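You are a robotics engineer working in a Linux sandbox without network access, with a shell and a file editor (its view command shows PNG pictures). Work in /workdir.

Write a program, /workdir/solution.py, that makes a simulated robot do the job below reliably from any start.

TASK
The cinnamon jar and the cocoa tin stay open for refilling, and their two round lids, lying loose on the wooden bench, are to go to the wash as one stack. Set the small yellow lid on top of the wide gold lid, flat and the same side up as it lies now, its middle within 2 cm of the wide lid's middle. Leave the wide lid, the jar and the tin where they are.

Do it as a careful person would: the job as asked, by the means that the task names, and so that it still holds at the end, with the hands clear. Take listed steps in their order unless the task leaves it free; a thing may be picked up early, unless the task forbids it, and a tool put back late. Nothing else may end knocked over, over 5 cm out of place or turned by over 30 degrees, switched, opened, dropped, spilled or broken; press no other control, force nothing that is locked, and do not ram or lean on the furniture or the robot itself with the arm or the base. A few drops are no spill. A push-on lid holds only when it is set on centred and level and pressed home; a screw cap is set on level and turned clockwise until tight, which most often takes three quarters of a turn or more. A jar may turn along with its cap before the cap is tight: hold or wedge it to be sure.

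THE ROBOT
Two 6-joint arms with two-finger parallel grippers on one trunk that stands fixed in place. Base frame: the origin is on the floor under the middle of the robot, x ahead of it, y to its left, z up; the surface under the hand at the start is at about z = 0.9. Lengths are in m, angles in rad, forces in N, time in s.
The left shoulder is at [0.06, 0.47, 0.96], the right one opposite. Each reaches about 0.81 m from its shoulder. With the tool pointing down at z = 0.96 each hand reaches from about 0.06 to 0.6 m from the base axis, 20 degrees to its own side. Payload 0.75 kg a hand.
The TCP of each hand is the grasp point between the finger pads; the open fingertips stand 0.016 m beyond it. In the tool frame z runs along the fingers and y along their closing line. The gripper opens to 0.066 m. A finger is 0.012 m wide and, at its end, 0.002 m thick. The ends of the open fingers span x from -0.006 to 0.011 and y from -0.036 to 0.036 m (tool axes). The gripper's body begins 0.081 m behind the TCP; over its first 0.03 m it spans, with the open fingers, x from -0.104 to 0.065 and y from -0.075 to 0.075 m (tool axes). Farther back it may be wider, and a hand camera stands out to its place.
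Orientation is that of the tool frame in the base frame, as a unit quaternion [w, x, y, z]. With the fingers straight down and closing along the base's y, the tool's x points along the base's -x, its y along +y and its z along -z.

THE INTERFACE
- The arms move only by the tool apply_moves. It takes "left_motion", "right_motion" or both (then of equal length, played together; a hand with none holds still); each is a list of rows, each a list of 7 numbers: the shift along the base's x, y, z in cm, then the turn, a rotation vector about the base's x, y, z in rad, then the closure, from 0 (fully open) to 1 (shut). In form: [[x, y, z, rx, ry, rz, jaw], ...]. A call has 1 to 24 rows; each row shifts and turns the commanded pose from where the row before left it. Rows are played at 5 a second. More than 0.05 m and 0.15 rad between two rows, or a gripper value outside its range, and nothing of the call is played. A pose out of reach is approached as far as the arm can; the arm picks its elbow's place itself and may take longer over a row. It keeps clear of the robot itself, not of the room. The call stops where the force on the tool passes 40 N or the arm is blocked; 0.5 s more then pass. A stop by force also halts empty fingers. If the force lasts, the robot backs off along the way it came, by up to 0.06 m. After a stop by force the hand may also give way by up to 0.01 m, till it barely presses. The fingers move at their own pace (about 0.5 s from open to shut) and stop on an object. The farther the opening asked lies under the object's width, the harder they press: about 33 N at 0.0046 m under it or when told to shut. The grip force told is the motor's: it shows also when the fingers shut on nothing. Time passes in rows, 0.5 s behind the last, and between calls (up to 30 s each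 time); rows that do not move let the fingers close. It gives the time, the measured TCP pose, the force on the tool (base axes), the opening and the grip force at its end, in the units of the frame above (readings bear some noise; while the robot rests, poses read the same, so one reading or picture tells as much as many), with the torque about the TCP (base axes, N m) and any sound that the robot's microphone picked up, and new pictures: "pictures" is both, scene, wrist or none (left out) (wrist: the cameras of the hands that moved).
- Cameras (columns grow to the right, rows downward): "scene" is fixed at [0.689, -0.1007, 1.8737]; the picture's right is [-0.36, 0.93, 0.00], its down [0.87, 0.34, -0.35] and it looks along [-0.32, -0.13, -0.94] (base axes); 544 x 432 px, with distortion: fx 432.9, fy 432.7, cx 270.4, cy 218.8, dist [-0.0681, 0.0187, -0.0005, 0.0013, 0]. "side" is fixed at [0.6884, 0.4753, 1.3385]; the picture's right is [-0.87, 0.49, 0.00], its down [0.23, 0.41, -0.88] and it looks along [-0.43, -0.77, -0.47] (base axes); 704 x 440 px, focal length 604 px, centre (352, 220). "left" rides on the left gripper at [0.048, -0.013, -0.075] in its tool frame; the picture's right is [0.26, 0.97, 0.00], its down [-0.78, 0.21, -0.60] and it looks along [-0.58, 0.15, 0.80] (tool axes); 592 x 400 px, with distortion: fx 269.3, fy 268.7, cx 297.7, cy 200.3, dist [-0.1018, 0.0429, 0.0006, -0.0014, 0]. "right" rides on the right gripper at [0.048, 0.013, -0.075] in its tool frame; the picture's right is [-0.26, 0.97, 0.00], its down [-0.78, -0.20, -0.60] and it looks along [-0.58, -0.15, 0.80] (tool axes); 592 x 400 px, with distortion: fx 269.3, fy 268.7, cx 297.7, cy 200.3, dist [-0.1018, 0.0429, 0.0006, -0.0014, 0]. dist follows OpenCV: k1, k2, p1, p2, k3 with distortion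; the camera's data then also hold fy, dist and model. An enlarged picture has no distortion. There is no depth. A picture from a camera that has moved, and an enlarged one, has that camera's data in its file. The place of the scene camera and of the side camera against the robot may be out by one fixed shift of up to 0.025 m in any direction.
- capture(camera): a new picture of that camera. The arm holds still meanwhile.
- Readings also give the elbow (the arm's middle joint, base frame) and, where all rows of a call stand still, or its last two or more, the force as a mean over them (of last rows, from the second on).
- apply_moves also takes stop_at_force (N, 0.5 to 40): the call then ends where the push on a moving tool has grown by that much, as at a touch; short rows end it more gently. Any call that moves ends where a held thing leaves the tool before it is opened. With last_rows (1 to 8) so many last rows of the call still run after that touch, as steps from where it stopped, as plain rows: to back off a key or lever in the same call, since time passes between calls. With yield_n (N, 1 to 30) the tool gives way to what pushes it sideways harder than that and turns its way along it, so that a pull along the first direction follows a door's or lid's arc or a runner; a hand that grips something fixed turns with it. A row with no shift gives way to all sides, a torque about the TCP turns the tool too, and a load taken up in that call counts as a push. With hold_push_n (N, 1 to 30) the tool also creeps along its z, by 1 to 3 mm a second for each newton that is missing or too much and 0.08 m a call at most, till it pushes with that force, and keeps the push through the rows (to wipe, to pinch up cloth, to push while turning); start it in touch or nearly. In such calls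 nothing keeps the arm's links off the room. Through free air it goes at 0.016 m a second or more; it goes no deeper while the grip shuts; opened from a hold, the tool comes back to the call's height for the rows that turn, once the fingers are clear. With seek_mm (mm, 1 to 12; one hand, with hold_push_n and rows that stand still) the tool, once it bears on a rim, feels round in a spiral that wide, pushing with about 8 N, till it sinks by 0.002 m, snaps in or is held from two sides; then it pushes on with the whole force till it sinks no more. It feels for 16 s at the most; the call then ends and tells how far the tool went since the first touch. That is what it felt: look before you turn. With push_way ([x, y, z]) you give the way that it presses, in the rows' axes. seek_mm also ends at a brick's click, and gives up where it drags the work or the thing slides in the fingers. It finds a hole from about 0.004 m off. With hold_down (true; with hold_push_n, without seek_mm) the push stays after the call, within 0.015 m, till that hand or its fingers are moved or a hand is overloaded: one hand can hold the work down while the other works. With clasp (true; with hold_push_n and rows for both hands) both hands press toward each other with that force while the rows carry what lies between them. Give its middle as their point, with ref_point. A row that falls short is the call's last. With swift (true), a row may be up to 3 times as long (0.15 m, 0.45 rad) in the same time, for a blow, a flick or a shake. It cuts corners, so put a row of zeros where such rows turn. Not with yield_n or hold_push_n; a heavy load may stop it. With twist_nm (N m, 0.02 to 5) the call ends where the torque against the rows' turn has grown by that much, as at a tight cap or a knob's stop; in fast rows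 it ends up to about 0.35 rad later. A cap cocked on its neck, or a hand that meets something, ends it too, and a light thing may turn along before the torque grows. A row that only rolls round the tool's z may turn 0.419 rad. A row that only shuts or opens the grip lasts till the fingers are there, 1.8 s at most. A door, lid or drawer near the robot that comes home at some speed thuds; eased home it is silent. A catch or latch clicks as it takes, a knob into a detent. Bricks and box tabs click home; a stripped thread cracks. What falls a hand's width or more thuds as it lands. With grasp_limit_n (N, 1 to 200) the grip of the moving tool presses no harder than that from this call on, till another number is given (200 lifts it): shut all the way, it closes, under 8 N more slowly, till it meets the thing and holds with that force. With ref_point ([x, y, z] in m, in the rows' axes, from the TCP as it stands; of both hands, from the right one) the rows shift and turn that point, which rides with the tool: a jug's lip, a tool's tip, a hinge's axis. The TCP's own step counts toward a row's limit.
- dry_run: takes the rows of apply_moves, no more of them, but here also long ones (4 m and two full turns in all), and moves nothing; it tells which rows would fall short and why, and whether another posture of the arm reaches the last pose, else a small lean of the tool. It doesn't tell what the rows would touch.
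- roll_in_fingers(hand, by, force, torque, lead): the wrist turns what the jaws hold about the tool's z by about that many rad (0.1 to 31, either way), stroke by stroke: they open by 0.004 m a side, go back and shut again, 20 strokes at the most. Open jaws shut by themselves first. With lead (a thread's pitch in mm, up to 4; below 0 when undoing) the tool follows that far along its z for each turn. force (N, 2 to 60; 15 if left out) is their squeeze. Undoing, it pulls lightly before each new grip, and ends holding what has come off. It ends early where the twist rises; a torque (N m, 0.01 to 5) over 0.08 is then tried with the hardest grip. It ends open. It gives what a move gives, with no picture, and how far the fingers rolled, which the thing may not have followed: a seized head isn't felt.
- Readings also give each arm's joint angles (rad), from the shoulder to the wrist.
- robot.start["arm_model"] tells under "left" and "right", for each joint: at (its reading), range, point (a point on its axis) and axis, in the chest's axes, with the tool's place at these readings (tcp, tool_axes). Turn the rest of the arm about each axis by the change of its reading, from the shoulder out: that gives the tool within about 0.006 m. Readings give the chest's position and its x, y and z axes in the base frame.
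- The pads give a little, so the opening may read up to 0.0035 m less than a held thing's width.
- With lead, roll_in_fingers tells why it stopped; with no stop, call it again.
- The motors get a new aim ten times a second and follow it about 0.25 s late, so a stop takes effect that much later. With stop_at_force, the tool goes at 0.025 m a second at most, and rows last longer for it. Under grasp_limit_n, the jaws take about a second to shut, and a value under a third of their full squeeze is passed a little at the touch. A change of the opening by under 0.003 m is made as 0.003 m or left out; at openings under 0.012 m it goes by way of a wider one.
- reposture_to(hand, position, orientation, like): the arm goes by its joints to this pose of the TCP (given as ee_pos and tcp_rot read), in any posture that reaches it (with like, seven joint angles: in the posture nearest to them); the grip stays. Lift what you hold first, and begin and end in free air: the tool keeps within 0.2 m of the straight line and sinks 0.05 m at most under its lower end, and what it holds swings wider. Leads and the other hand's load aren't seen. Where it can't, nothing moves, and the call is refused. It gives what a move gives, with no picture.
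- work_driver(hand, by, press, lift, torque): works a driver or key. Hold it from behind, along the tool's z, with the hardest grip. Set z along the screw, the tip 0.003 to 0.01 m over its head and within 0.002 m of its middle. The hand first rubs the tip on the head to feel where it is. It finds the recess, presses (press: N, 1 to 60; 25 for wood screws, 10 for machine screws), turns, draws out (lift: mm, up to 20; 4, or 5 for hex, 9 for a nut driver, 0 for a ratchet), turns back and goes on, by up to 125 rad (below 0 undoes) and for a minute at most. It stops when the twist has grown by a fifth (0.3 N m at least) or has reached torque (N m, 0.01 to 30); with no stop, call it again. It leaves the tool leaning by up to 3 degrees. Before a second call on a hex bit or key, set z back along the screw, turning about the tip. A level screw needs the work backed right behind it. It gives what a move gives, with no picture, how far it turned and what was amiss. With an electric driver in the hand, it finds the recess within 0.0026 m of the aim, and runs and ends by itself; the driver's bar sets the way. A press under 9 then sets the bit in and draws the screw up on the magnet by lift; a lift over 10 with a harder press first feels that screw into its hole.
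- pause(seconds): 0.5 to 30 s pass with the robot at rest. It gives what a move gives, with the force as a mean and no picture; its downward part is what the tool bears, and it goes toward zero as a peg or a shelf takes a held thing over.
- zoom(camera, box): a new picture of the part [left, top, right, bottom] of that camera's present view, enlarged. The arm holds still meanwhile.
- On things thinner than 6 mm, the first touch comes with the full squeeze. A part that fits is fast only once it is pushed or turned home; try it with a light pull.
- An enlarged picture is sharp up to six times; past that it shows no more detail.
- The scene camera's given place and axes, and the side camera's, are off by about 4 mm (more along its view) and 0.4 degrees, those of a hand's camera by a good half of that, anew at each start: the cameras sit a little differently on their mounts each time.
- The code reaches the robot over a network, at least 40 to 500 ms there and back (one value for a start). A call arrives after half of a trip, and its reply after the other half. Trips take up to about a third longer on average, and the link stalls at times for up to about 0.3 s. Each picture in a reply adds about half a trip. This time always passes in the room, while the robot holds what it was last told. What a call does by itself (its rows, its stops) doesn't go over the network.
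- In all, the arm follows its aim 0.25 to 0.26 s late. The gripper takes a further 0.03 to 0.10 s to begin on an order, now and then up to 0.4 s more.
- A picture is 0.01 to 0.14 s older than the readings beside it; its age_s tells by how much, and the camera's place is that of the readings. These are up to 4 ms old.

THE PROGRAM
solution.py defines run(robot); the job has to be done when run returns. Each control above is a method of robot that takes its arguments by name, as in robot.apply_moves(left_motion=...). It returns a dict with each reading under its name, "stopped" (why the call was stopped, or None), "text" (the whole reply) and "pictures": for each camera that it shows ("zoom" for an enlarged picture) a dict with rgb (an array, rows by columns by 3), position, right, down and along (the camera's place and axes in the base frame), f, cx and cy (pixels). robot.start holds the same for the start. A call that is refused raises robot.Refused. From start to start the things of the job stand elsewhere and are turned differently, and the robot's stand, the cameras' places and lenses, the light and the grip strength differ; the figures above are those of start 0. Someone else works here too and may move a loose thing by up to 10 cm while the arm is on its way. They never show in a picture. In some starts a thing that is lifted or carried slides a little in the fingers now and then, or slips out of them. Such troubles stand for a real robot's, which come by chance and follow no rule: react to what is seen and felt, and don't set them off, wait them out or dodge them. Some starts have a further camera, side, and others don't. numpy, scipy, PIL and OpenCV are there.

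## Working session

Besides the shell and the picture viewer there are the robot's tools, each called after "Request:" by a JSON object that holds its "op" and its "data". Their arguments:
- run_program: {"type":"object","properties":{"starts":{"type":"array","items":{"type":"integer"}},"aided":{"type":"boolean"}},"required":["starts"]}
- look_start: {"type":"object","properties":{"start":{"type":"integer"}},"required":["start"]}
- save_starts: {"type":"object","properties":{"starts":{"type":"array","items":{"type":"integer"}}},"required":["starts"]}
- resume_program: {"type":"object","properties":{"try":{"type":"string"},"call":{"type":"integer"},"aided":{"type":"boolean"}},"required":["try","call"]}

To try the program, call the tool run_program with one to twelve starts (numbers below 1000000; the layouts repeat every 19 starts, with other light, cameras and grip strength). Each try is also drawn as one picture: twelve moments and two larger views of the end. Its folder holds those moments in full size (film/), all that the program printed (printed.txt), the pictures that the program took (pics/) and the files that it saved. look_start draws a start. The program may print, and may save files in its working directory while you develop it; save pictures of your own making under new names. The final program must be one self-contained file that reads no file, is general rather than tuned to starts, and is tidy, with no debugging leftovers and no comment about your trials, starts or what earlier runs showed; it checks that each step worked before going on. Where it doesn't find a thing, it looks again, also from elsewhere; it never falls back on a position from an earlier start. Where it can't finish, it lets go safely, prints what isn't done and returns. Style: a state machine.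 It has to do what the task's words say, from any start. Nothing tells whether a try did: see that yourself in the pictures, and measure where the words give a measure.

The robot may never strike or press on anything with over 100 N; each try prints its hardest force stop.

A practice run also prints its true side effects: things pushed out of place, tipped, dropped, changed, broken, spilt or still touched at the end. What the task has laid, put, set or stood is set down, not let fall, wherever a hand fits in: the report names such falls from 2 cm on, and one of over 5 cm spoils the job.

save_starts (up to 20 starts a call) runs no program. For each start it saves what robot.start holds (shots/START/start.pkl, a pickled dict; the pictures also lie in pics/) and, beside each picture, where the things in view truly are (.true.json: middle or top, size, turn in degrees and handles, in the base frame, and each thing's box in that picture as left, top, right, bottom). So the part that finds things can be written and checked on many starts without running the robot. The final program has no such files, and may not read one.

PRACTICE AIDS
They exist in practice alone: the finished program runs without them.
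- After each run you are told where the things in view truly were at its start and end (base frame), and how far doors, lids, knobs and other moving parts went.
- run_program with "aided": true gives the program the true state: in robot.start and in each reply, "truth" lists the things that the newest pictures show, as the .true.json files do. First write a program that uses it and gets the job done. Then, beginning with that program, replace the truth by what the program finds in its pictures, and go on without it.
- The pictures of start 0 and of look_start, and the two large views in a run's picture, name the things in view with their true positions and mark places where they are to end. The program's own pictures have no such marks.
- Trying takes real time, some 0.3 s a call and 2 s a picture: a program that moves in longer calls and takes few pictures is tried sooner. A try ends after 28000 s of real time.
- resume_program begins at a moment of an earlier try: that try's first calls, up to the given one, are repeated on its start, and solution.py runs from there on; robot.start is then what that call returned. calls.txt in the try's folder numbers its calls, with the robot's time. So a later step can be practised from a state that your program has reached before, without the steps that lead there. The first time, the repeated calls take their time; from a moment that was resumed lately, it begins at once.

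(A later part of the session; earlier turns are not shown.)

View /workdir/ov0.png

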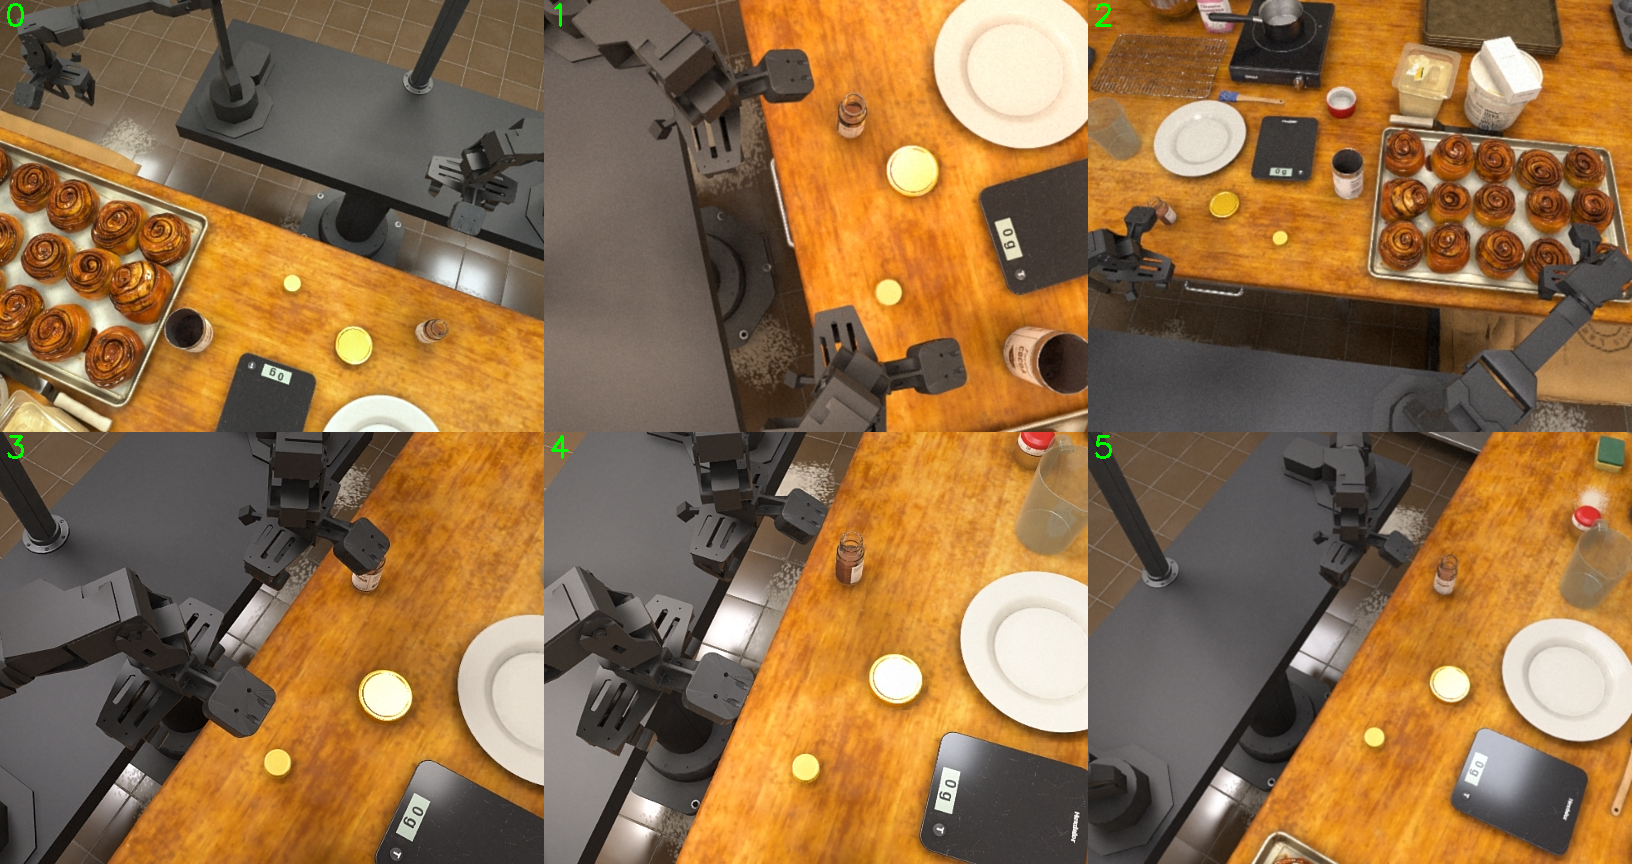

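View /workdir/ov6.png

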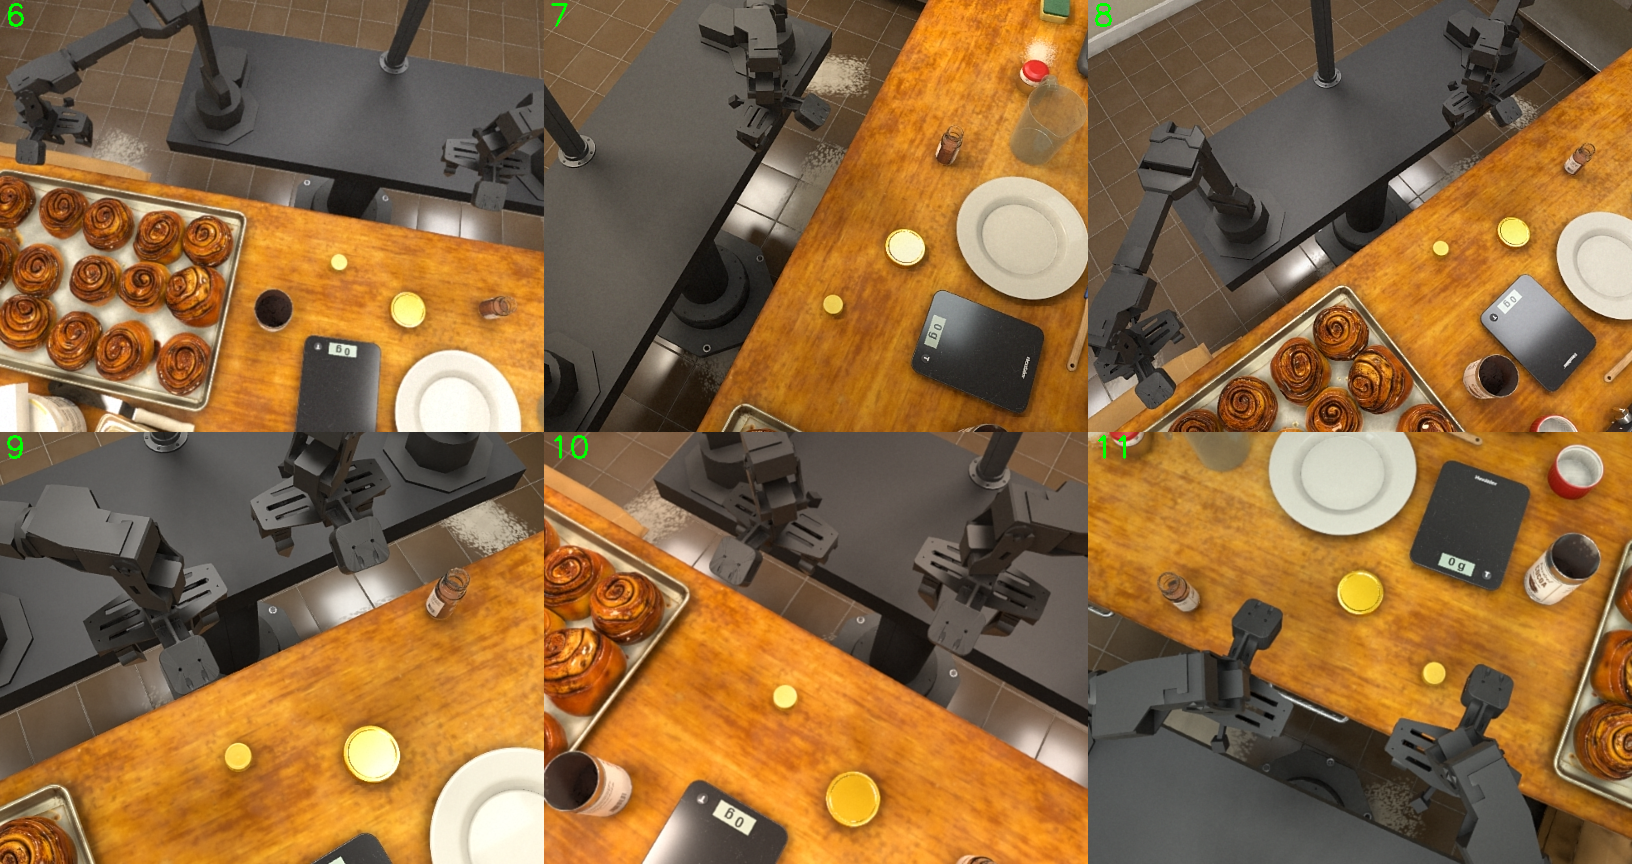

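View /workdir/ov12.png

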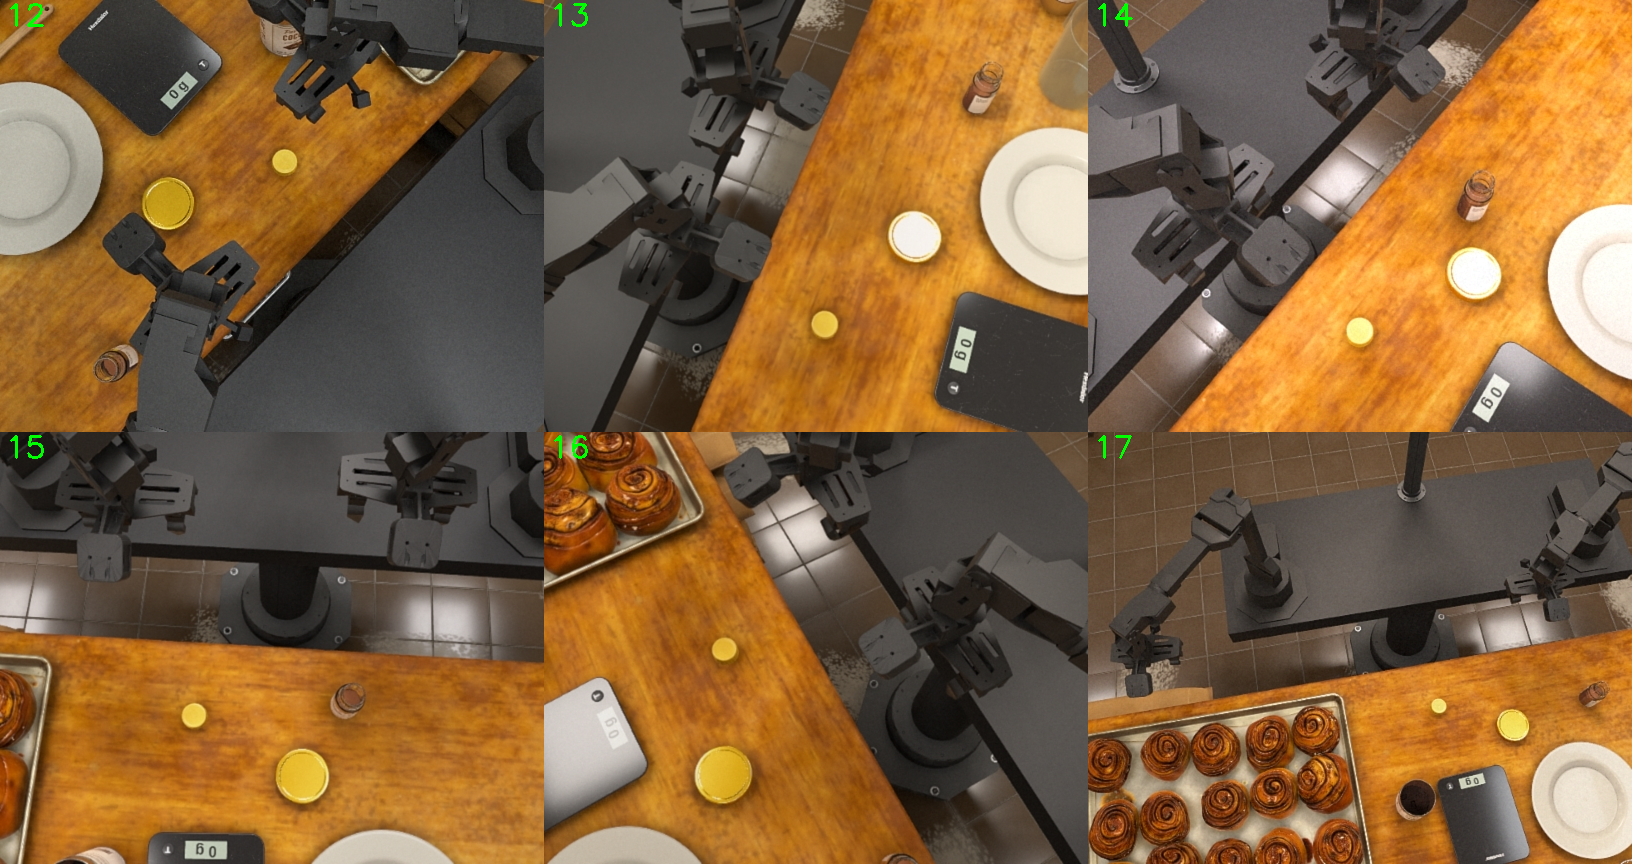

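```bash
cd /workdir; cat > ov2.py <<'E'
import pickle,json,numpy as np,cv2,sys
rows=[]
for s in [1,3,12,14]:
    d=pickle.load(open(f'shots/{s}/start.pkl','rb'))
    rows.append(np.hstack([cv2.resize(d['pictures'][c]['rgb'],(520,350))[:,:,::-1] for c in('left','right','side')]))
cv2.imwrite('ov.png',np.vstack(rows))
from scipy.spatial.transform import Rotation as R
for s in range(20):
    d=pickle.load(open(f'shots/{s}/start.pkl','rb'))
    p=d['pictures']['right']; q=d['right_tcp_rot']; Rm=R.from_quat(q[1:]+q[:1]).as_matrix()
    print(s,np.round(Rm.T@(p['position']-d['right_ee_pos']),4),np.round(Rm.T@p['along'],3),np.round(Rm.T@p['right'],3),p['f'],p['cx'],p['cy'],p['dist'],d['pictures']['scene']['f'],d['pictures']['side']['position'],d['chest position'],d['arm_model']['right']['point'][1])
E
python3 ov2.py
```

```text
0 [ 0.0473  0.0122 -0.0744] [-0.578 -0.153  0.802] [-0.256  0.967  0.   ] 269.3 297.7 200.3 [-0.1018  0.0429  0.0006 -0.0014  0.    ] 432.9 [0.6884 0.4753 1.3385] [-0.0, 0.0, 0.96] [0.06, -0.47, 0.0]
1 [ 0.0482  0.0125 -0.0745] [-0.577 -0.153  0.802] [-0.255  0.967  0.   ] 269.3 297.7 200.3 [-0.1018  0.0429  0.0006 -0.0014  0.    ] 541.8 [0.9434 0.2197 1.2922] [-0.0, -0.0001, 0.96] [0.06, -0.47, 0.0]
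2 [ 0.0479  0.0124 -0.0746] [-0.578 -0.153  0.802] [-0.255  0.967  0.001] 269.3 297.7 200.3 [-0.1018  0.0429  0.0006 -0.0014  0.    ] 408.8 [ 0.8564 -0.9653  1.3921] [-0.0001, 0.0001, 0.9597] [0.06, -0.47, 0.0]
3 [ 0.0477  0.0121 -0.0744] [-0.577 -0.153  0.802] [-0.257  0.966 -0.   ] 269.3 297.7 200.3 [-0.1018  0.0429  0.0006 -0.0014  0.    ] 541.8 [0.6236 0.4928 1.3013] [-0.0, 0.0, 0.96] [0.06, -0.47, 0.0]
4 [ 0.0472  0.0129 -0.0742] [-0.576 -0.153  0.803] [-0.256  0.967  0.001] 269.3 297.7 200.3 [-0.1018  0.0429  0.0006 -0.0014  0.    ] 541.8 [0.9761 0.1834 1.2527] [-0.0001, -0.0, 0.96] [0.06, -0.47, 0.0]
5 [ 0.0482  0.0126 -0.0749] [-0.576 -0.153  0.803] [-0.254  0.967  0.001] 269.3 297.7 200.3 [-0.1018  0.0429  0.0006 -0.0014  0.    ] 541.8 [ 1.1972 -0.1865  1.3393] [0.0, 0.0001, 0.96] [0.06, -0.47, 0.0]
6 [ 0.048   0.0125 -0.0746] [-0.577 -0.153  0.802] [-0.256  0.967 -0.001] 269.3 297.7 200.3 [-0.1018  0.0429  0.0006 -0.0014  0.    ] 421.1 [ 1.2018 -0.1948  1.3795] [-0.0001, 0.0001, 0.9597] [0.06, -0.47, 0.0]
7 [ 0.0476  0.013  -0.0747] [-0.577 -0.152  0.802] [-0.255  0.967  0.   ] 269.3 297.7 200.3 [-0.1018  0.0429  0.0006 -0.0014  0.    ] 541.8 [ 0.7349 -1.0795  1.3282] [0.0, -0.0, 0.9599] [0.06, -0.47, 0.0]
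8 [ 0.0483  0.0131 -0.0745] [-0.574 -0.152  0.804] [-0.256  0.967 -0.   ] 269.3 297.7 200.3 [-0.1018  0.0429  0.0006 -0.0014  0.    ] 428.9 [0.6515 0.4822 1.1853] [-0.0, 0.0, 0.9599] [0.06, -0.47, 0.0]
9 [ 0.0484  0.0126 -0.0744] [-0.577 -0.152  0.802] [-0.256  0.967 -0.   ] 269.3 297.7 200.3 [-0.1018  0.0429  0.0006 -0.0014  0.    ] 541.8 [1.1808 0.4523 1.4421] [-0.0002, 0.0, 0.96] [0.06, -0.47, 0.0]
10 [ 0.0475  0.012  -0.0743] [-0.576 -0.152  0.803] [-0.256  0.967 -0.   ] 269.3 297.7 200.3 [-0.1018  0.0429  0.0006 -0.0014  0.    ] 503.1 [0.7321 0.5121 1.2591] [-0.0001, 0.0001, 0.9598] [0.06, -0.47, 0.0]
11 [ 0.047   0.0128 -0.0745] [-0.577 -0.152  0.803] [-0.257  0.966 -0.002] 269.3 297.7 200.3 [-0.1018  0.0429  0.0006 -0.0014  0.    ] 488.7 [0.7579 0.4625 1.2637] [-0.0001, -0.0001, 0.9599] [0.06, -0.47, 0.0]
12 [ 0.0475  0.0119 -0.0744] [-0.576 -0.152  0.803] [-0.256  0.967 -0.001] 269.3 297.7 200.3 [-0.1018  0.0429  0.0006 -0.0014  0.    ] 541.8 [0.9071 0.0868 1.2454] [0.0002, -0.0, 0.96] [0.06, -0.47, 0.0]
13 [ 0.0483  0.0129 -0.0744] [-0.577 -0.154  0.802] [-0.256  0.967  0.001] 269.3 297.7 200.3 [-0.1018  0.0429  0.0006 -0.0014  0.    ] 541.8 [0.7731 0.4825 1.3082] [-0.0, 0.0, 0.9602] [0.06, -0.47, 0.0]
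14 [ 0.048   0.0118 -0.0745] [-0.577 -0.155  0.802] [-0.258  0.966  0.001] 269.3 297.7 200.3 [-0.1018  0.0429  0.0006 -0.0014  0.    ] 541.8 [0.875  0.3374 1.2724] [-0.0, 0.0001, 0.96] [0.06, -0.47, 0.0]
15 [ 0.0473  0.0122 -0.0748] [-0.577 -0.154  0.802] [-0.257  0.967  0.001] 269.3 297.7 200.3 [-0.1018  0.0429  0.0006 -0.0014  0.    ] 518.2 [0.6992 0.552  1.1984] [0.0, 0.0001, 0.9601] [0.06, -0.47, 0.0]
16 [ 0.0476  0.0131 -0.0743] [-0.577 -0.152  0.802] [-0.255  0.967 -0.   ] 269.3 297.7 200.3 [-0.1018  0.0429  0.0006 -0.0014  0.    ] 541.8 [0.632  0.5763 1.159 ] [-0.0001, -0.0002, 0.9598] [0.06, -0.47, 0.0]
17 [ 0.0479  0.0132 -0.0743] [-0.577 -0.152  0.802] [-0.255  0.967 -0.001] 269.3 297.7 200.3 [-0.1018  0.0429  0.0006 -0.0014  0.    ] 541.8 [ 1.2419 -0.0762  1.3279] [0.0001, 0.0, 0.96] [0.06, -0.47, 0.0]
18 [ 0.0488  0.0125 -0.0746] [-0.578 -0.152  0.801] [-0.256  0.967 -0.001] 269.3 297.7 200.3 [-0.1018  0.0429  0.0006 -0.0014  0.    ] 516.1 [ 1.0336 -0.0699  1.2216] [-0.0, 0.0001, 0.9598] [0.06, -0.47, 0.0]
19 [ 0.047   0.0126 -0.0745] [-0.575 -0.153  0.803] [-0.257  0.966  0.001] 269.3 297.7 200.3 [-0.1018  0.0429  0.0006 -0.0014  0.    ] 541.8 [ 0.9695 -0.3879  1.3101] [-0.0, -0.0001, 0.9601] [0.06, -0.47, 0.0]
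```

View /workdir/ov.png

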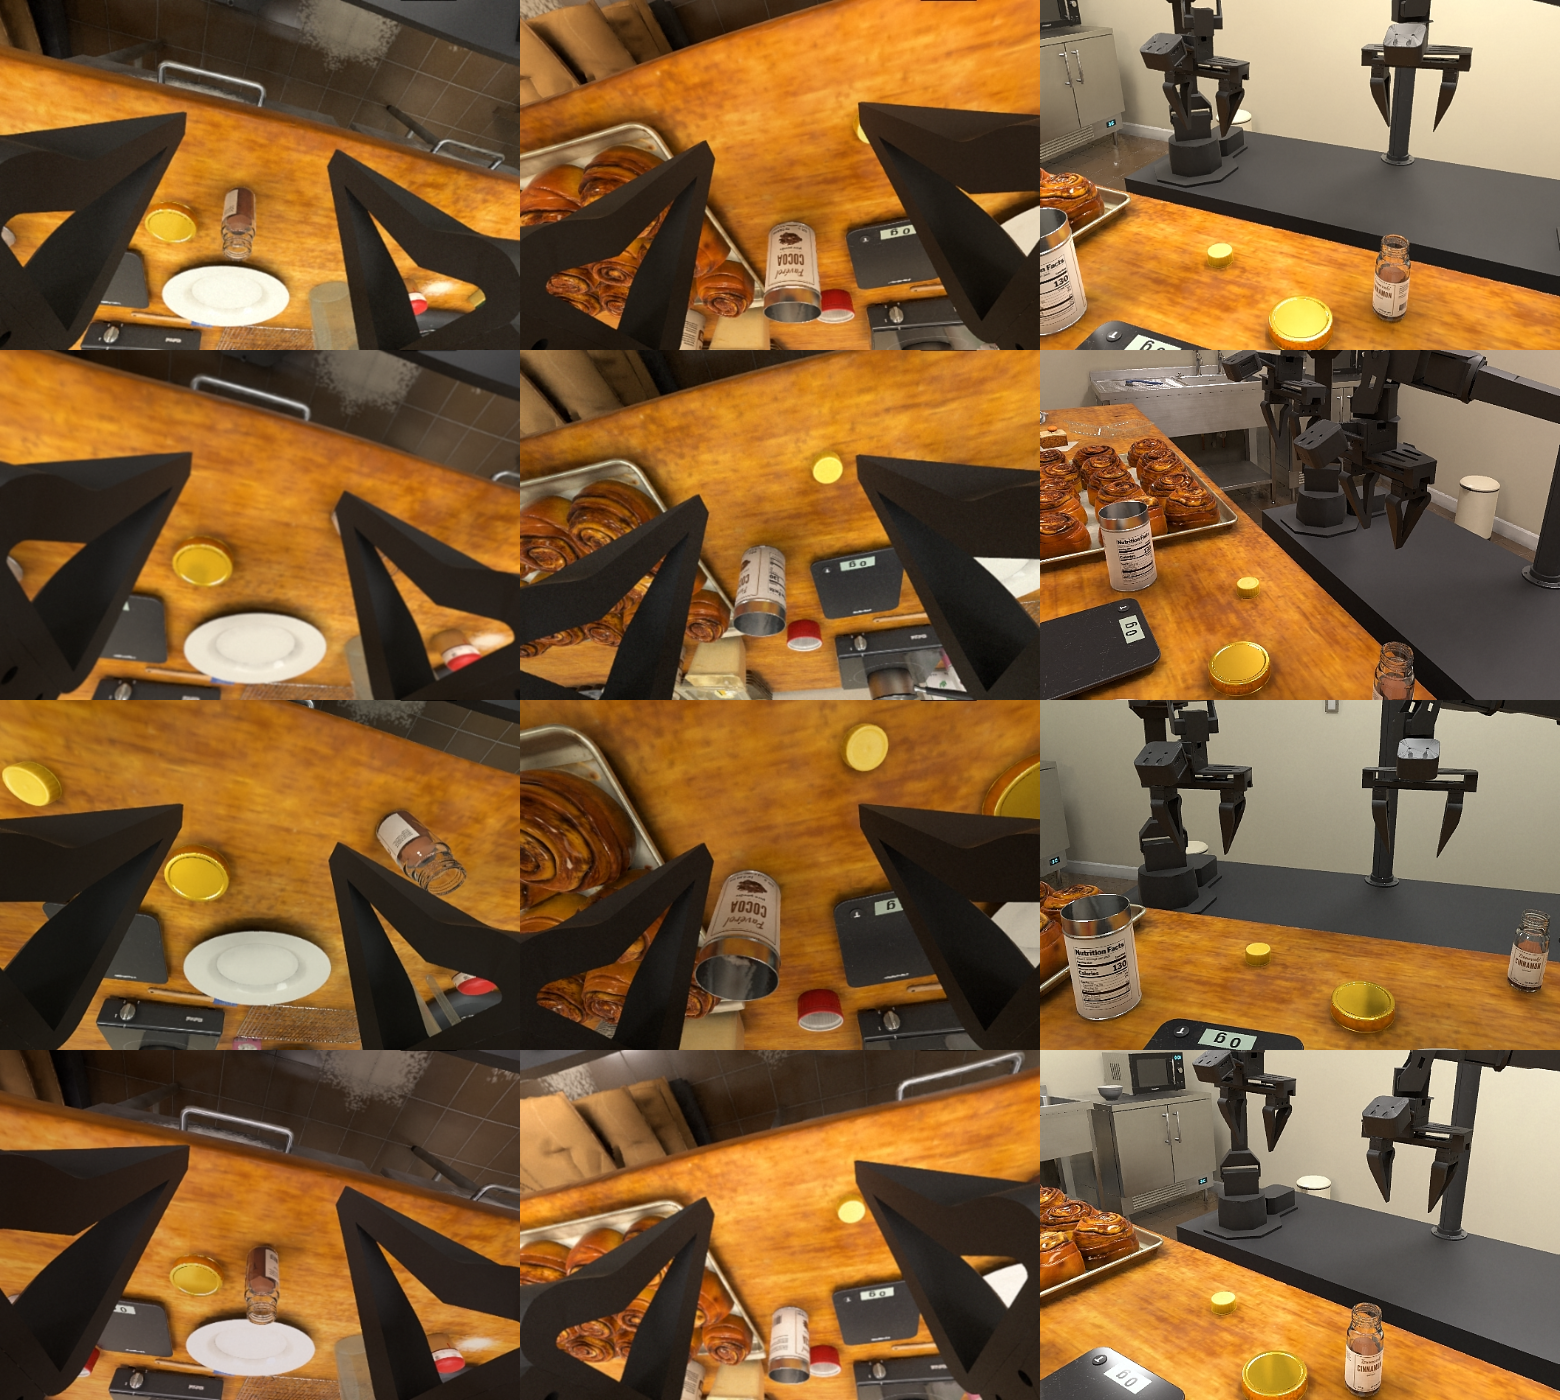

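```bash
cd /workdir; cat > solution.py <<'E'
import numpy as np, pickle
from scipy.spatial.transform import Rotation as Rot
LOG=[]
def rot(q): return Rot.from_quat([q[1],q[2],q[3],q[0]]).as_matrix()
def tool(yaw,lean):
    return Rot.from_euler('z',yaw).as_matrix()@Rot.from_euler('y',-lean).as_matrix()@np.diag([-1.,1,-1])
def run(robot):
    st={'r':robot.start}; LOG.append(robot.start)
    hand='right'
    lids=sorted([t for t in robot.start['truth']['things'] if t['name']=='lid'] if isinstance(robot.start['truth'],dict) else [t for t in robot.start['truth'] if t['name']=='lid'],key=lambda t:t['size'][0])
    small=np.array(lids[0]['centre']); wide=np.array(lids[-1]['centre'])
    sh=np.array([.06,-.47,.96])
    st['p']=np.array(robot.start[hand+'_ee_pos']); st['R']=rot(robot.start[hand+'_tcp_rot'])
    def go(p,R,jaw,pics='none',step=.03,**k):
        d=p-st['p']; w=Rot.from_matrix(R@st['R'].T).as_rotvec()
        n=int(max(1,np.ceil(np.linalg.norm(d)/step),np.ceil(np.linalg.norm(w)/.12)))
        rows=[[*(d/n*100),*(w/n),jaw]]*n
        for i in range(0,n,24):
            r=robot.apply_moves(**{hand+'_motion':[list(map(float,x)) for x in rows[i:i+24]]},pictures=pics,**k)
        st.update(p=p.copy(),R=R,r=r); LOG.append(r)
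        print(len(LOG)-1,'t',r['time_s'],'cmd',p.round(4),'err mm',((np.array(r[hand+'_ee_pos'])-p)*1000).round(1),'rot',np.degrees(Rot.from_matrix(rot(r[hand+'_tcp_rot'])@R.T).as_rotvec()).round(1),'F',r[hand+'_force'],'w',r[hand+'_grip_width'],r[hand+'_gripper_force'],r[hand+'_joint angles'],r['stopped'])
        return r
    lean=np.radians(46)
    yaw=np.arctan2(*(small-sh)[1::-1]); R=tool(yaw,lean); z=R[:,2]
    up=np.array([0,0,1.])
    go(st['p']+up*.06,st['R'],0)
    g=small+up*.002-z*.010
    r=go(g-z*.12+up*.11,R,0,'both'); print(r['text'])
    go(g-z*.12+up*.03,R,0,'both')
    go(g-z*.12+up*.03,R,0)
    go(g-z*.07+up*.02,R,0,'wrist')
    go(g-z*.04+up*.02,R,0,'wrist',step=.01)
    for i in range(4): go(st['p']-up*.002,R,0)
    for i in range(4): go(st['p']+up*.002,R,0)
    for i in range(4): go(st['p']+R[:,1]*.002,R,0)
    for i in range(4): go(st['p']-R[:,1]*.002,R,0)
    go(g+up*.03,R,0,'both',step=.01)
    LOG.append(robot.capture(camera='side'))
    LOG.append(robot.zoom(camera='scene',box=[250,250,386,358])); print(LOG[-1]['text'],{k:(v if k!='rgb' else v.shape) for k,v in LOG[-1]['pictures']['zoom'].items()})
    LOG.append(robot.zoom(camera=hand,box=[150,0,446,200]));print({k:(v if k!='rgb' else v.shape) for k,v in LOG[-1]['pictures']['zoom'].items()})
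    go(g+up*.07,R,0)
    yaw=np.arctan2(*(wide-sh)[1::-1]); R=tool(yaw,lean); z=R[:,2]
    g=wide+up*.02-z*.010
    print(robot.dry_run(right_motion=[[*map(float,(g+up*.05-st['p'])*100),*map(float,Rot.from_matrix(R@st['R'].T).as_rotvec()),0]])['text'])
    go(g-z*.08+up*.02,R,0,'both')
    go(g-z*.03+up*.02,R,0,'wrist')
    r=go(g+up*.03,R,0,'both'); print(r['text'])
    go(g-z*.12+up*.05,R,0,'both')
    pickle.dump(LOG,open('log.pkl','wb'))
E
```

```text
(no output)
```

Request:
{"op": "run_program", "data": {"starts": [0], "aided": true}}

```text
start 0: the program ran to its end; ended at 34 s after 32 calls; force stops 0; side effects: none; picture: runs/002_start0/film.png
truly, at the start (base frame, m): lid middle [0.5, -0.14, 0.909], turned -90.0 degrees; lid middle [0.58, 0.03, 0.909], turned -90.0 degrees; cinnamon roll middle [0.505, -0.817, 0.929]; cinnamon roll middle [0.515, -0.695, 0.932]; cinnamon jar middle [0.499, 0.171, 0.95], turned 70.0 degrees; cinnamon roll middle [0.519, -0.568, 0.93]; cinnamon roll middle [0.502, -0.961, 0.929]; cinnamon roll middle [0.649, -0.682, 0.933]; cinnamon roll middle [0.511, -0.449, 0.931]; sheet pan middle [0.65, -0.7, 0.912], turned -90.0 degrees; cinnamon roll middle [0.653, -0.831, 0.929]; baking paper middle [0.655, -0.695, 0.902], its own corners [[0.452, -0.389, 0.902], [0.45, -1.0, 0.902], [0.857, -1.0, 0.902], [0.857, -0.389, 0.902]], 100% lying open; cinnamon roll middle [0.642, -0.568, 0.929]; cinnamon roll middle [0.665, -0.946, 0.931]
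truly, at the end (base frame, m): lid middle [0.5, -0.14, 0.909], turned -90.0 degrees; lid middle [0.58, 0.03, 0.909], turned -90.0 degrees; cinnamon jar middle [0.499, 0.171, 0.95], turned 70.0 degrees; kitchen scale tare button middle [0.697, -0.16, 0.919], slid to -0.0 (shut 0.0, open 0.002); kitchen scale middle [0.78, -0.1, 0.909], turned -87.0 degrees; utensil drawer middle [0.571, 0.05, 0.765], slid to 0.0 (shut 0.0, open 0.38); cocoa tin middle [0.68, -0.301, 0.963], turned -164.0 degrees; dinner plate middle [0.785, 0.155, 0.912], turned -90.0 degrees; cinnamon roll middle [0.511, -0.449, 0.931]; cinnamon roll middle [0.644, -0.447, 0.932]
truly, parts that move: kitchen scale tare button slides from 0 (shut) to 2 (open) mm: -0 at the start, -0 to -0 on the way, -0 at the end; utensil drawer slides from 0 (shut) to 380 (open) mm: 0 at the start, 0 to 0 on the way, 0 at the end; induction plate heat dial turns from 210 (shut) to 0 (open) degrees: 210 at the start, 210 to 210 on the way, 210 at the end
-0.7  0.5 -0.6] F [-1.4, 1.6, -1.4] w 0.066 0.0 [0.653, 0.168, 0.0, 1.913, -0.066, 0.272, 0.073] None
23 t 26.3 cmd [ 0.4942 -0.1443  0.9479] err mm [-4.1 -3.2 -3.1] rot [-0.6  0.4 -0.6] F [-11.5, -7.0, 1.1] w 0.066 0.1 [0.649, 0.262, 0.0, 1.829, -0.059, 0.26, 0.065] None
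3.96 times; it has an f, cx and cy of its own {'position': array([ 0.689 , -0.1007,  1.8737]), 'right': array([-0.3645,  0.9312,  0.    ]), 'down': array([ 0.874 ,  0.3421, -0.3451]), 'along': array([-0.3214, -0.1258, -0.9385]), 'f': 1713.6, 'cx': 81.6, 'cy': -123.1, 'age_s': 0.038, 'rgb': (435, 544, 3)}
{'position': array([ 0.4137, -0.1887,  0.9629]), 'right': array([-0.4265,  0.887 ,  0.1768]), 'down': array([ 0.2143, -0.0908,  0.9726]), 'along': array([ 0.8787,  0.4527, -0.1513]), 'f': 502.6, 'cx': 294.1, 'cy': 399.3, 'age_s': 0.047, 'rgb': (399, 592, 3)}
27 t 28.3 cmd [ 0.4942 -0.1443  0.9879] err mm [ -1.   -1.1 -21.1] rot [-1.6  1.5 -0.7] F [-0.9, 0.2, -8.6] w 0.066 0.1 [0.649, 0.244, 0.0, 1.759, -0.047, 0.372, 0.051] None
every row is in reach
28 t 30.2 cmd [ 0.5333 -0.0149  1.0115] err mm [ 0.8 -3.6 -4.6] rot [-0.8 -0.3 -0.7] F [-14.7, -15.0, -4.1] w 0.066 0.1 [0.766, 0.578, 0.0, 1.103, -0.03, 0.665, 0.021] None
29 t 31.4 cmd [0.5593 0.0101 0.9768] err mm [ 1.7 -3.3 -5.9] rot [-0.9 -0.2 -0.6] F [-18.1, -18.8, -4.6] w 0.066 0.0 [0.766, 0.761, 0.0, 0.895, -0.028, 0.689, 0.019] None
30 t 32.4 cmd [0.5748 0.025  0.9659] err mm [ 1.8 -3.8 -6.9] rot [-0.9 -0.2 -0.6] F [-21.2, -20.3, -3.6] w 0.066 0.1 [0.764, 0.887, 0.0, 0.698, -0.026, 0.761, 0.016] None
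time_s: 32.4
left_ee_pos: [0.2736, 0.0975, 1.1118]
left_tcp_rot: [-0.004, 0.001, 1.0, 0.005]
left_force: [-1.4, 1.1, -0.8]
left_torque: [-0.01, -0.09, 0.06]
left_grip_width: 0.066
left_gripper_force: 0.1
left_joint angles: [1.049, 0.291, 0.0, 1.007, 0.002, 1.859, 1.047]
left_elbow: [0.1311, 0.346, 1.2301]
right_ee_pos: [0.5766, 0.0212, 0.959]
right_tcp_rot: [0.362, -0.342, 0.856, 0.137]
right_force: [-21.2, -20.3, -3.6]
right_torque: [0.17, -0.22, -0.02]
right_grip_width: 0.066
right_gripper_force: 0.1
right_joint angles: [0.764, 0.887, 0.0, 0.698, -0.026, 0.761, 0.016]
right_elbow: [0.2551, -0.2831, 1.103]
right joints allow a turn about the tool's z of: [2.967, -2.967]
chest position: [-0.0, 0.0, 0.96]
chest axes: [[1.0, 0.0, 0.0], [0.0, 1.0, 0.0], [0.0, 0.0, 1.0]]
31 t 34.2 cmd [ 0.5126 -0.0348  1.0693] err mm [  3.7   2.4 -22.5] rot [-1.6  0.7 -0.7] F [17.4, 15.3, 2.0] w 0.066 0.0 [0.771, 0.487, 0.0, 1.11, -0.028, 0.771, 0.024] None
```

```bash
cd /workdir; ls runs/002_start0 runs/002_start0/pics | head -80 | tr '\n' ' '; grep -E '^[0-9]+ t' runs/002_start0/printed.txt | cut -c1-200
```

```text
runs/002_start0: calls.txt film film.png log.pkl pics printed.txt solution.py  runs/002_start0/pics: 000_left.json 000_left.png 000_right.json 000_right.png 000_scene.json 000_scene.png 000_side.json 000_side.png 002_right.json 002_right.png 002_scene.json 002_scene.png 003_right.json 003_right.png 003_scene.json 003_scene.png 005_right.json 005_right.png 006_right.json 006_right.png 026_right.json 026_right.png 026_scene.json 026_scene.png 027_side.json 027_side.png 028_zoom.json 028_zoom.png 029_zoom.json 029_zoom.png 032_right.json 032_right.png 032_scene.json 032_scene.png 033_right.json 033_right.png 034_right.json 034_right.png 034_scene.json 034_scene.png 035_right.json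 035_right.png 035_scene.json 035_scene.png 1 t 1.3 cmd [ 0.3005 -0.7437  1.12  ] err mm [-0.9  1.2  0.7] rot [-0.3 -0.2  0. ] F [-9.3, 9.8, -9.4] w 0.066 0.0 [-0.848, 0.052, 0.0, 1.304, -0.002, 1.813, -0.848] None
2 t 5.8 cmd [ 0.4252 -0.1961  1.1113] err mm [-0.9 -3.3 -2.3] rot [-0.6  0.3 -0.9] F [-9.1, -7.5, -5.7] w 0.066 0.1 [0.646, -0.157, 0.0, 1.782, -0.023, 0.724, 0.024] None
3 t 7.2 cmd [ 0.4252 -0.1961  1.0313] err mm [ 0.9 -0.9  4.7] rot [-0.1 -0.5 -0.8] F [2.0, -0.4, 6.1] w 0.066 0.0 [0.649, -0.11, 0.0, 1.988, -0.044, 0.456, 0.047] None
4 t 8.2 cmd [ 0.4252 -0.1961  1.0313] err mm [ 0.7 -0.9  3.5] rot [-0.1 -0.5 -0.8] F [2.1, -0.5, 6.8] w 0.066 0.0 [0.649, -0.11, 0.0, 1.991, -0.044, 0.454, 0.047] None
5 t 9.3 cmd [ 0.454  -0.1745  0.9866] err mm [-3.1 -4.  -3. ] rot [-0.6  0.3 -0.8] F [-10.0, -6.5, -0.6] w 0.066 0.1 [0.648, 0.056, 0.0, 1.972, -0.054, 0.323, 0.059] None
6 t 10.7 cmd [ 0.4712 -0.1616  0.9657] err mm [-2.3 -3.7 -3.1] rot [-0.6  0.1 -0.8] F [-9.6, -8.2, 0.8] w 0.066 0.1 [0.646, 0.154, 0.0, 1.92, -0.058, 0.276, 0.061] None
7 t 11.6 cmd [ 0.4712 -0.1616  0.9637] err mm [-1.2 -3.  -2.5] rot [-0.6  0.1 -0.8] F [-9.8, -7.9, 2.1] w 0.066 0.0 [0.646, 0.159, 0.0, 1.918, -0.059, 0.271, 0.063] None
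8 t 12.5 cmd [ 0.4712 -0.1616  0.9617] err mm [-0.3 -2.4 -0.9] rot [-0.4 -0.1 -0.7] F [-3.2, -4.1, 2.2] w 0.066 0.0 [0.646, 0.162, 0.0, 1.916, -0.061, 0.265, 0.066] None
9 t 13.3 cmd [ 0.4712 -0.1616  0.9597] err mm [ 0.4 -1.5  0.4] rot [-0.2 -0.1 -0.8] F [-3.3, -0.8, 4.5] w 0.066 0.2 [0.646, 0.166, 0.0, 1.916, -0.061, 0.258, 0.065] None
10 t 14.2 cmd [ 0.4712 -0.1616  0.9577] err mm [ 1.  -1.2  1.8] rot [-0.2 -0.4 -0.7] F [-0.3, 0.1, 5.3] w 0.066 0.1 [0.646, 0.168, 0.0, 1.918, -0.063, 0.251, 0.066] None
11 t 15.1 cmd [ 0.4712 -0.1616  0.9597] err mm [ 0.9 -1.1 -0.3] rot [-0.1 -0.4 -0.6] F [2.9, 2.3, 3.0] w 0.066 0.1 [0.646, 0.169, 0.0, 1.918, -0.061, 0.25, 0.065] None
12 t 16.0 cmd [ 0.4712 -0.1616  0.9617] err mm [ 0.4 -1.6 -3.3] rot [-0.3 -0.1 -0.7] F [-3.9, -2.4, 0.4] w 0.066 0.1 [0.646, 0.169, 0.0, 1.918, -0.058, 0.257, 0.061] None
13 t 16.8 cmd [ 0.4712 -0.1616  0.9637] err mm [-0.5 -2.6 -6.1] rot [-0.7  0.2 -0.6] F [-4.6, -4.5, -2.7] w 0.066 0.2 [0.646, 0.169, 0.0, 1.918, -0.058, 0.264, 0.061] None
14 t 17.7 cmd [ 0.4712 -0.1616  0.9657] err mm [-1.2 -2.8 -9.1] rot [-0.8  0.6 -0.6] F [-5.4, -4.4, -5.3] w 0.066 0.0 [0.646, 0.169, 0.0, 1.918, -0.058, 0.269, 0.059] None
15 t 18.6 cmd [ 0.47   -0.16    0.9657] err mm [-0.1 -3.9 -8.9] rot [-0.8  0.6 -0.8] F [-3.9, -4.9, -2.8] w 0.066 0.0 [0.649, 0.169, 0.0, 1.916, -0.068, 0.271, 0.075] None
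16 t 19.4 cmd [ 0.4688 -0.1584  0.9657] err mm [-0.  -3.7 -8.3] rot [-0.8  0.6 -0.8] F [-1.3, -2.6, -2.6] w 0.066 0.0 [0.654, 0.169, 0.0, 1.916, -0.084, 0.271, 0.093] None
17 t 20.3 cmd [ 0.4676 -0.1568  0.9657] err mm [-0.6 -2.6 -8. ] rot [-0.7  0.5 -0.7] F [-3.5, -4.4, -4.2] w 0.066 0.1 [0.661, 0.169, 0.0, 1.916, -0.103, 0.271, 0.115] None
18 t 21.3 cmd [ 0.4664 -0.1552  0.9657] err mm [-0.2 -2.8 -8. ] rot [-0.7  0.5 -0.7] F [-2.9, -4.2, -3.4] w 0.066 0.0 [0.667, 0.169, 0.0, 1.915, -0.117, 0.272, 0.134] None
19 t 22.1 cmd [ 0.4676 -0.1568  0.9657] err mm [-1.7 -0.7 -7.8] rot [-0.8  0.4 -0.5] F [-3.0, -1.0, -3.1] w 0.066 0.0 [0.667, 0.169, 0.0, 1.915, -0.108, 0.272, 0.122] None
20 t 23.0 cmd [ 0.4688 -0.1584  0.9657] err mm [-2.  -0.3 -7.7] rot [-0.7  0.5 -0.5] F [-6.0, -2.9, -3.9] w 0.066 0.0 [0.663, 0.169, 0.0, 1.915, -0.093, 0.272, 0.106] None
21 t 23.9 cmd [ 0.47   -0.16    0.9657] err mm [-1.7 -0.5 -7.4] rot [-0.8  0.4 -0.5] F [-3.4, -1.2, -2.2] w 0.066 0.1 [0.656, 0.168, 0.0, 1.913, -0.077, 0.272, 0.086] None
22 t 24.8 cmd [ 0.4712 -0.1616  0.9657] err mm [-2.  -0.1 -7.3] rot [-0.7  0.5 -0.6] F [-1.4, 1.6, -1.4] w 0.066 0.0 [0.653, 0.168, 0.0, 1.913, -0.066, 0.272, 0.073] None
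23 t 26.3 cmd [ 0.4942 -0.1443  0.9479] err mm [-4.1 -3.2 -3.1] rot [-0.6  0.4 -0.6] F [-11.5, -7.0, 1.1] w 0.066 0.1 [0.649, 0.262, 0.0, 1.829, -0.059, 0.26, 0.065] None
27 t 28.3 cmd [ 0.4942 -0.1443  0.9879] err mm [ -1.   -1.1 -21.1] rot [-1.6  1.5 -0.7] F [-0.9, 0.2, -8.6] w 0.066 0.1 [0.649, 0.244, 0.0, 1.759, -0.047, 0.372, 0.051] None
28 t 30.2 cmd [ 0.5333 -0.0149  1.0115] err mm [ 0.8 -3.6 -4.6] rot [-0.8 -0.3 -0.7] F [-14.7, -15.0, -4.1] w 0.066 0.1 [0.766, 0.578, 0.0, 1.103, -0.03, 0.665, 0.021] None
29 t 31.4 cmd [0.5593 0.0101 0.9768] err mm [ 1.7 -3.3 -5.9] rot [-0.9 -0.2 -0.6] F [-18.1, -18.8, -4.6] w 0.066 0.0 [0.766, 0.761, 0.0, 0.895, -0.028, 0.689, 0.019] None
30 t 32.4 cmd [0.5748 0.025  0.9659] err mm [ 1.8 -3.8 -6.9] rot [-0.9 -0.2 -0.6] F [-21.2, -20.3, -3.6] w 0.066 0.1 [0.764, 0.887, 0.0, 0.698, -0.026, 0.761, 0.016] None
31 t 34.2 cmd [ 0.5126 -0.0348  1.0693] err mm [  3.7   2.4 -22.5] rot [-1.6  0.7 -0.7] F [17.4, 15.3, 2.0] w 0.066 0.0 [0.771, 0.487, 0.0, 1.11, -0.028, 0.771, 0.024] None
```

View /workdir/runs/002_start0/film.png

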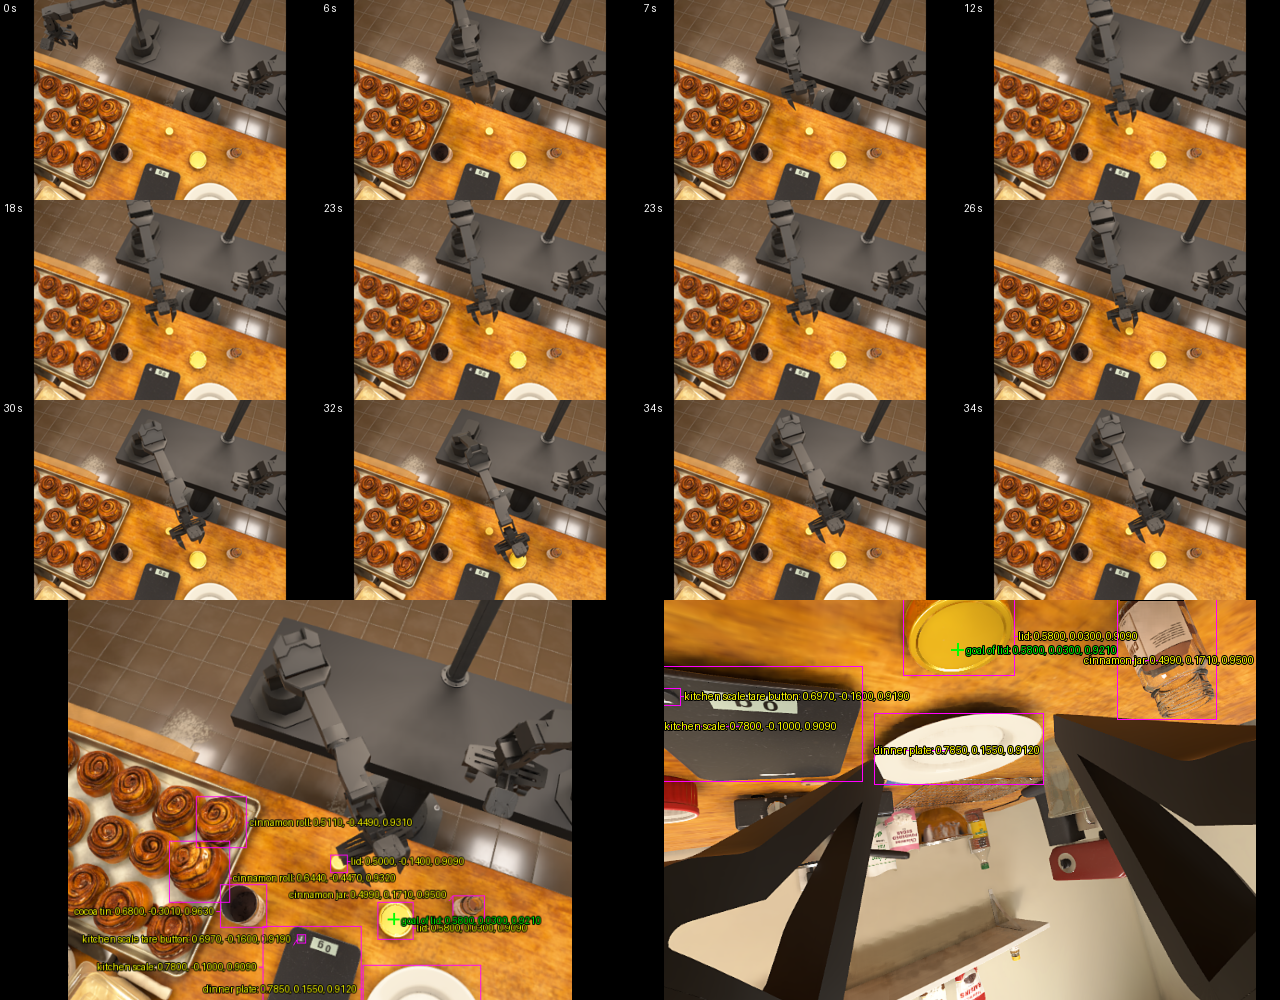

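```bash
cd /workdir; cat > mont.py <<'E'
import cv2,sys,numpy as np
def mont(ims,cols,w,h,out):
    ims=[cv2.resize(i,(w,h),interpolation=cv2.INTER_AREA) for i in ims]
    ims+=[np.zeros_like(ims[0])]*(-len(ims)%cols)
    cv2.imwrite(out,np.vstack([np.hstack(ims[i:i+cols]) for i in range(0,len(ims),cols)]))
if __name__=='__main__':
    ims=[]
    for f in sys.argv[2:]:
        i=cv2.imread(f); cv2.putText(i,f.split('/')[-1],(5,i.shape[0]-8),0,.7,(0,255,0),2); ims.append(i)
    mont(ims,int(sys.argv[1]),480,325,'m.png')
E
cd runs/002_start0/pics; python3 ../../../mont.py 3 003_right.png 005_right.png 006_right.png 026_right.png 027_side.png 028_zoom.png 029_zoom.png 033_right.png 034_right.png; mv m.png /workdir
```

```text
(no output)
```

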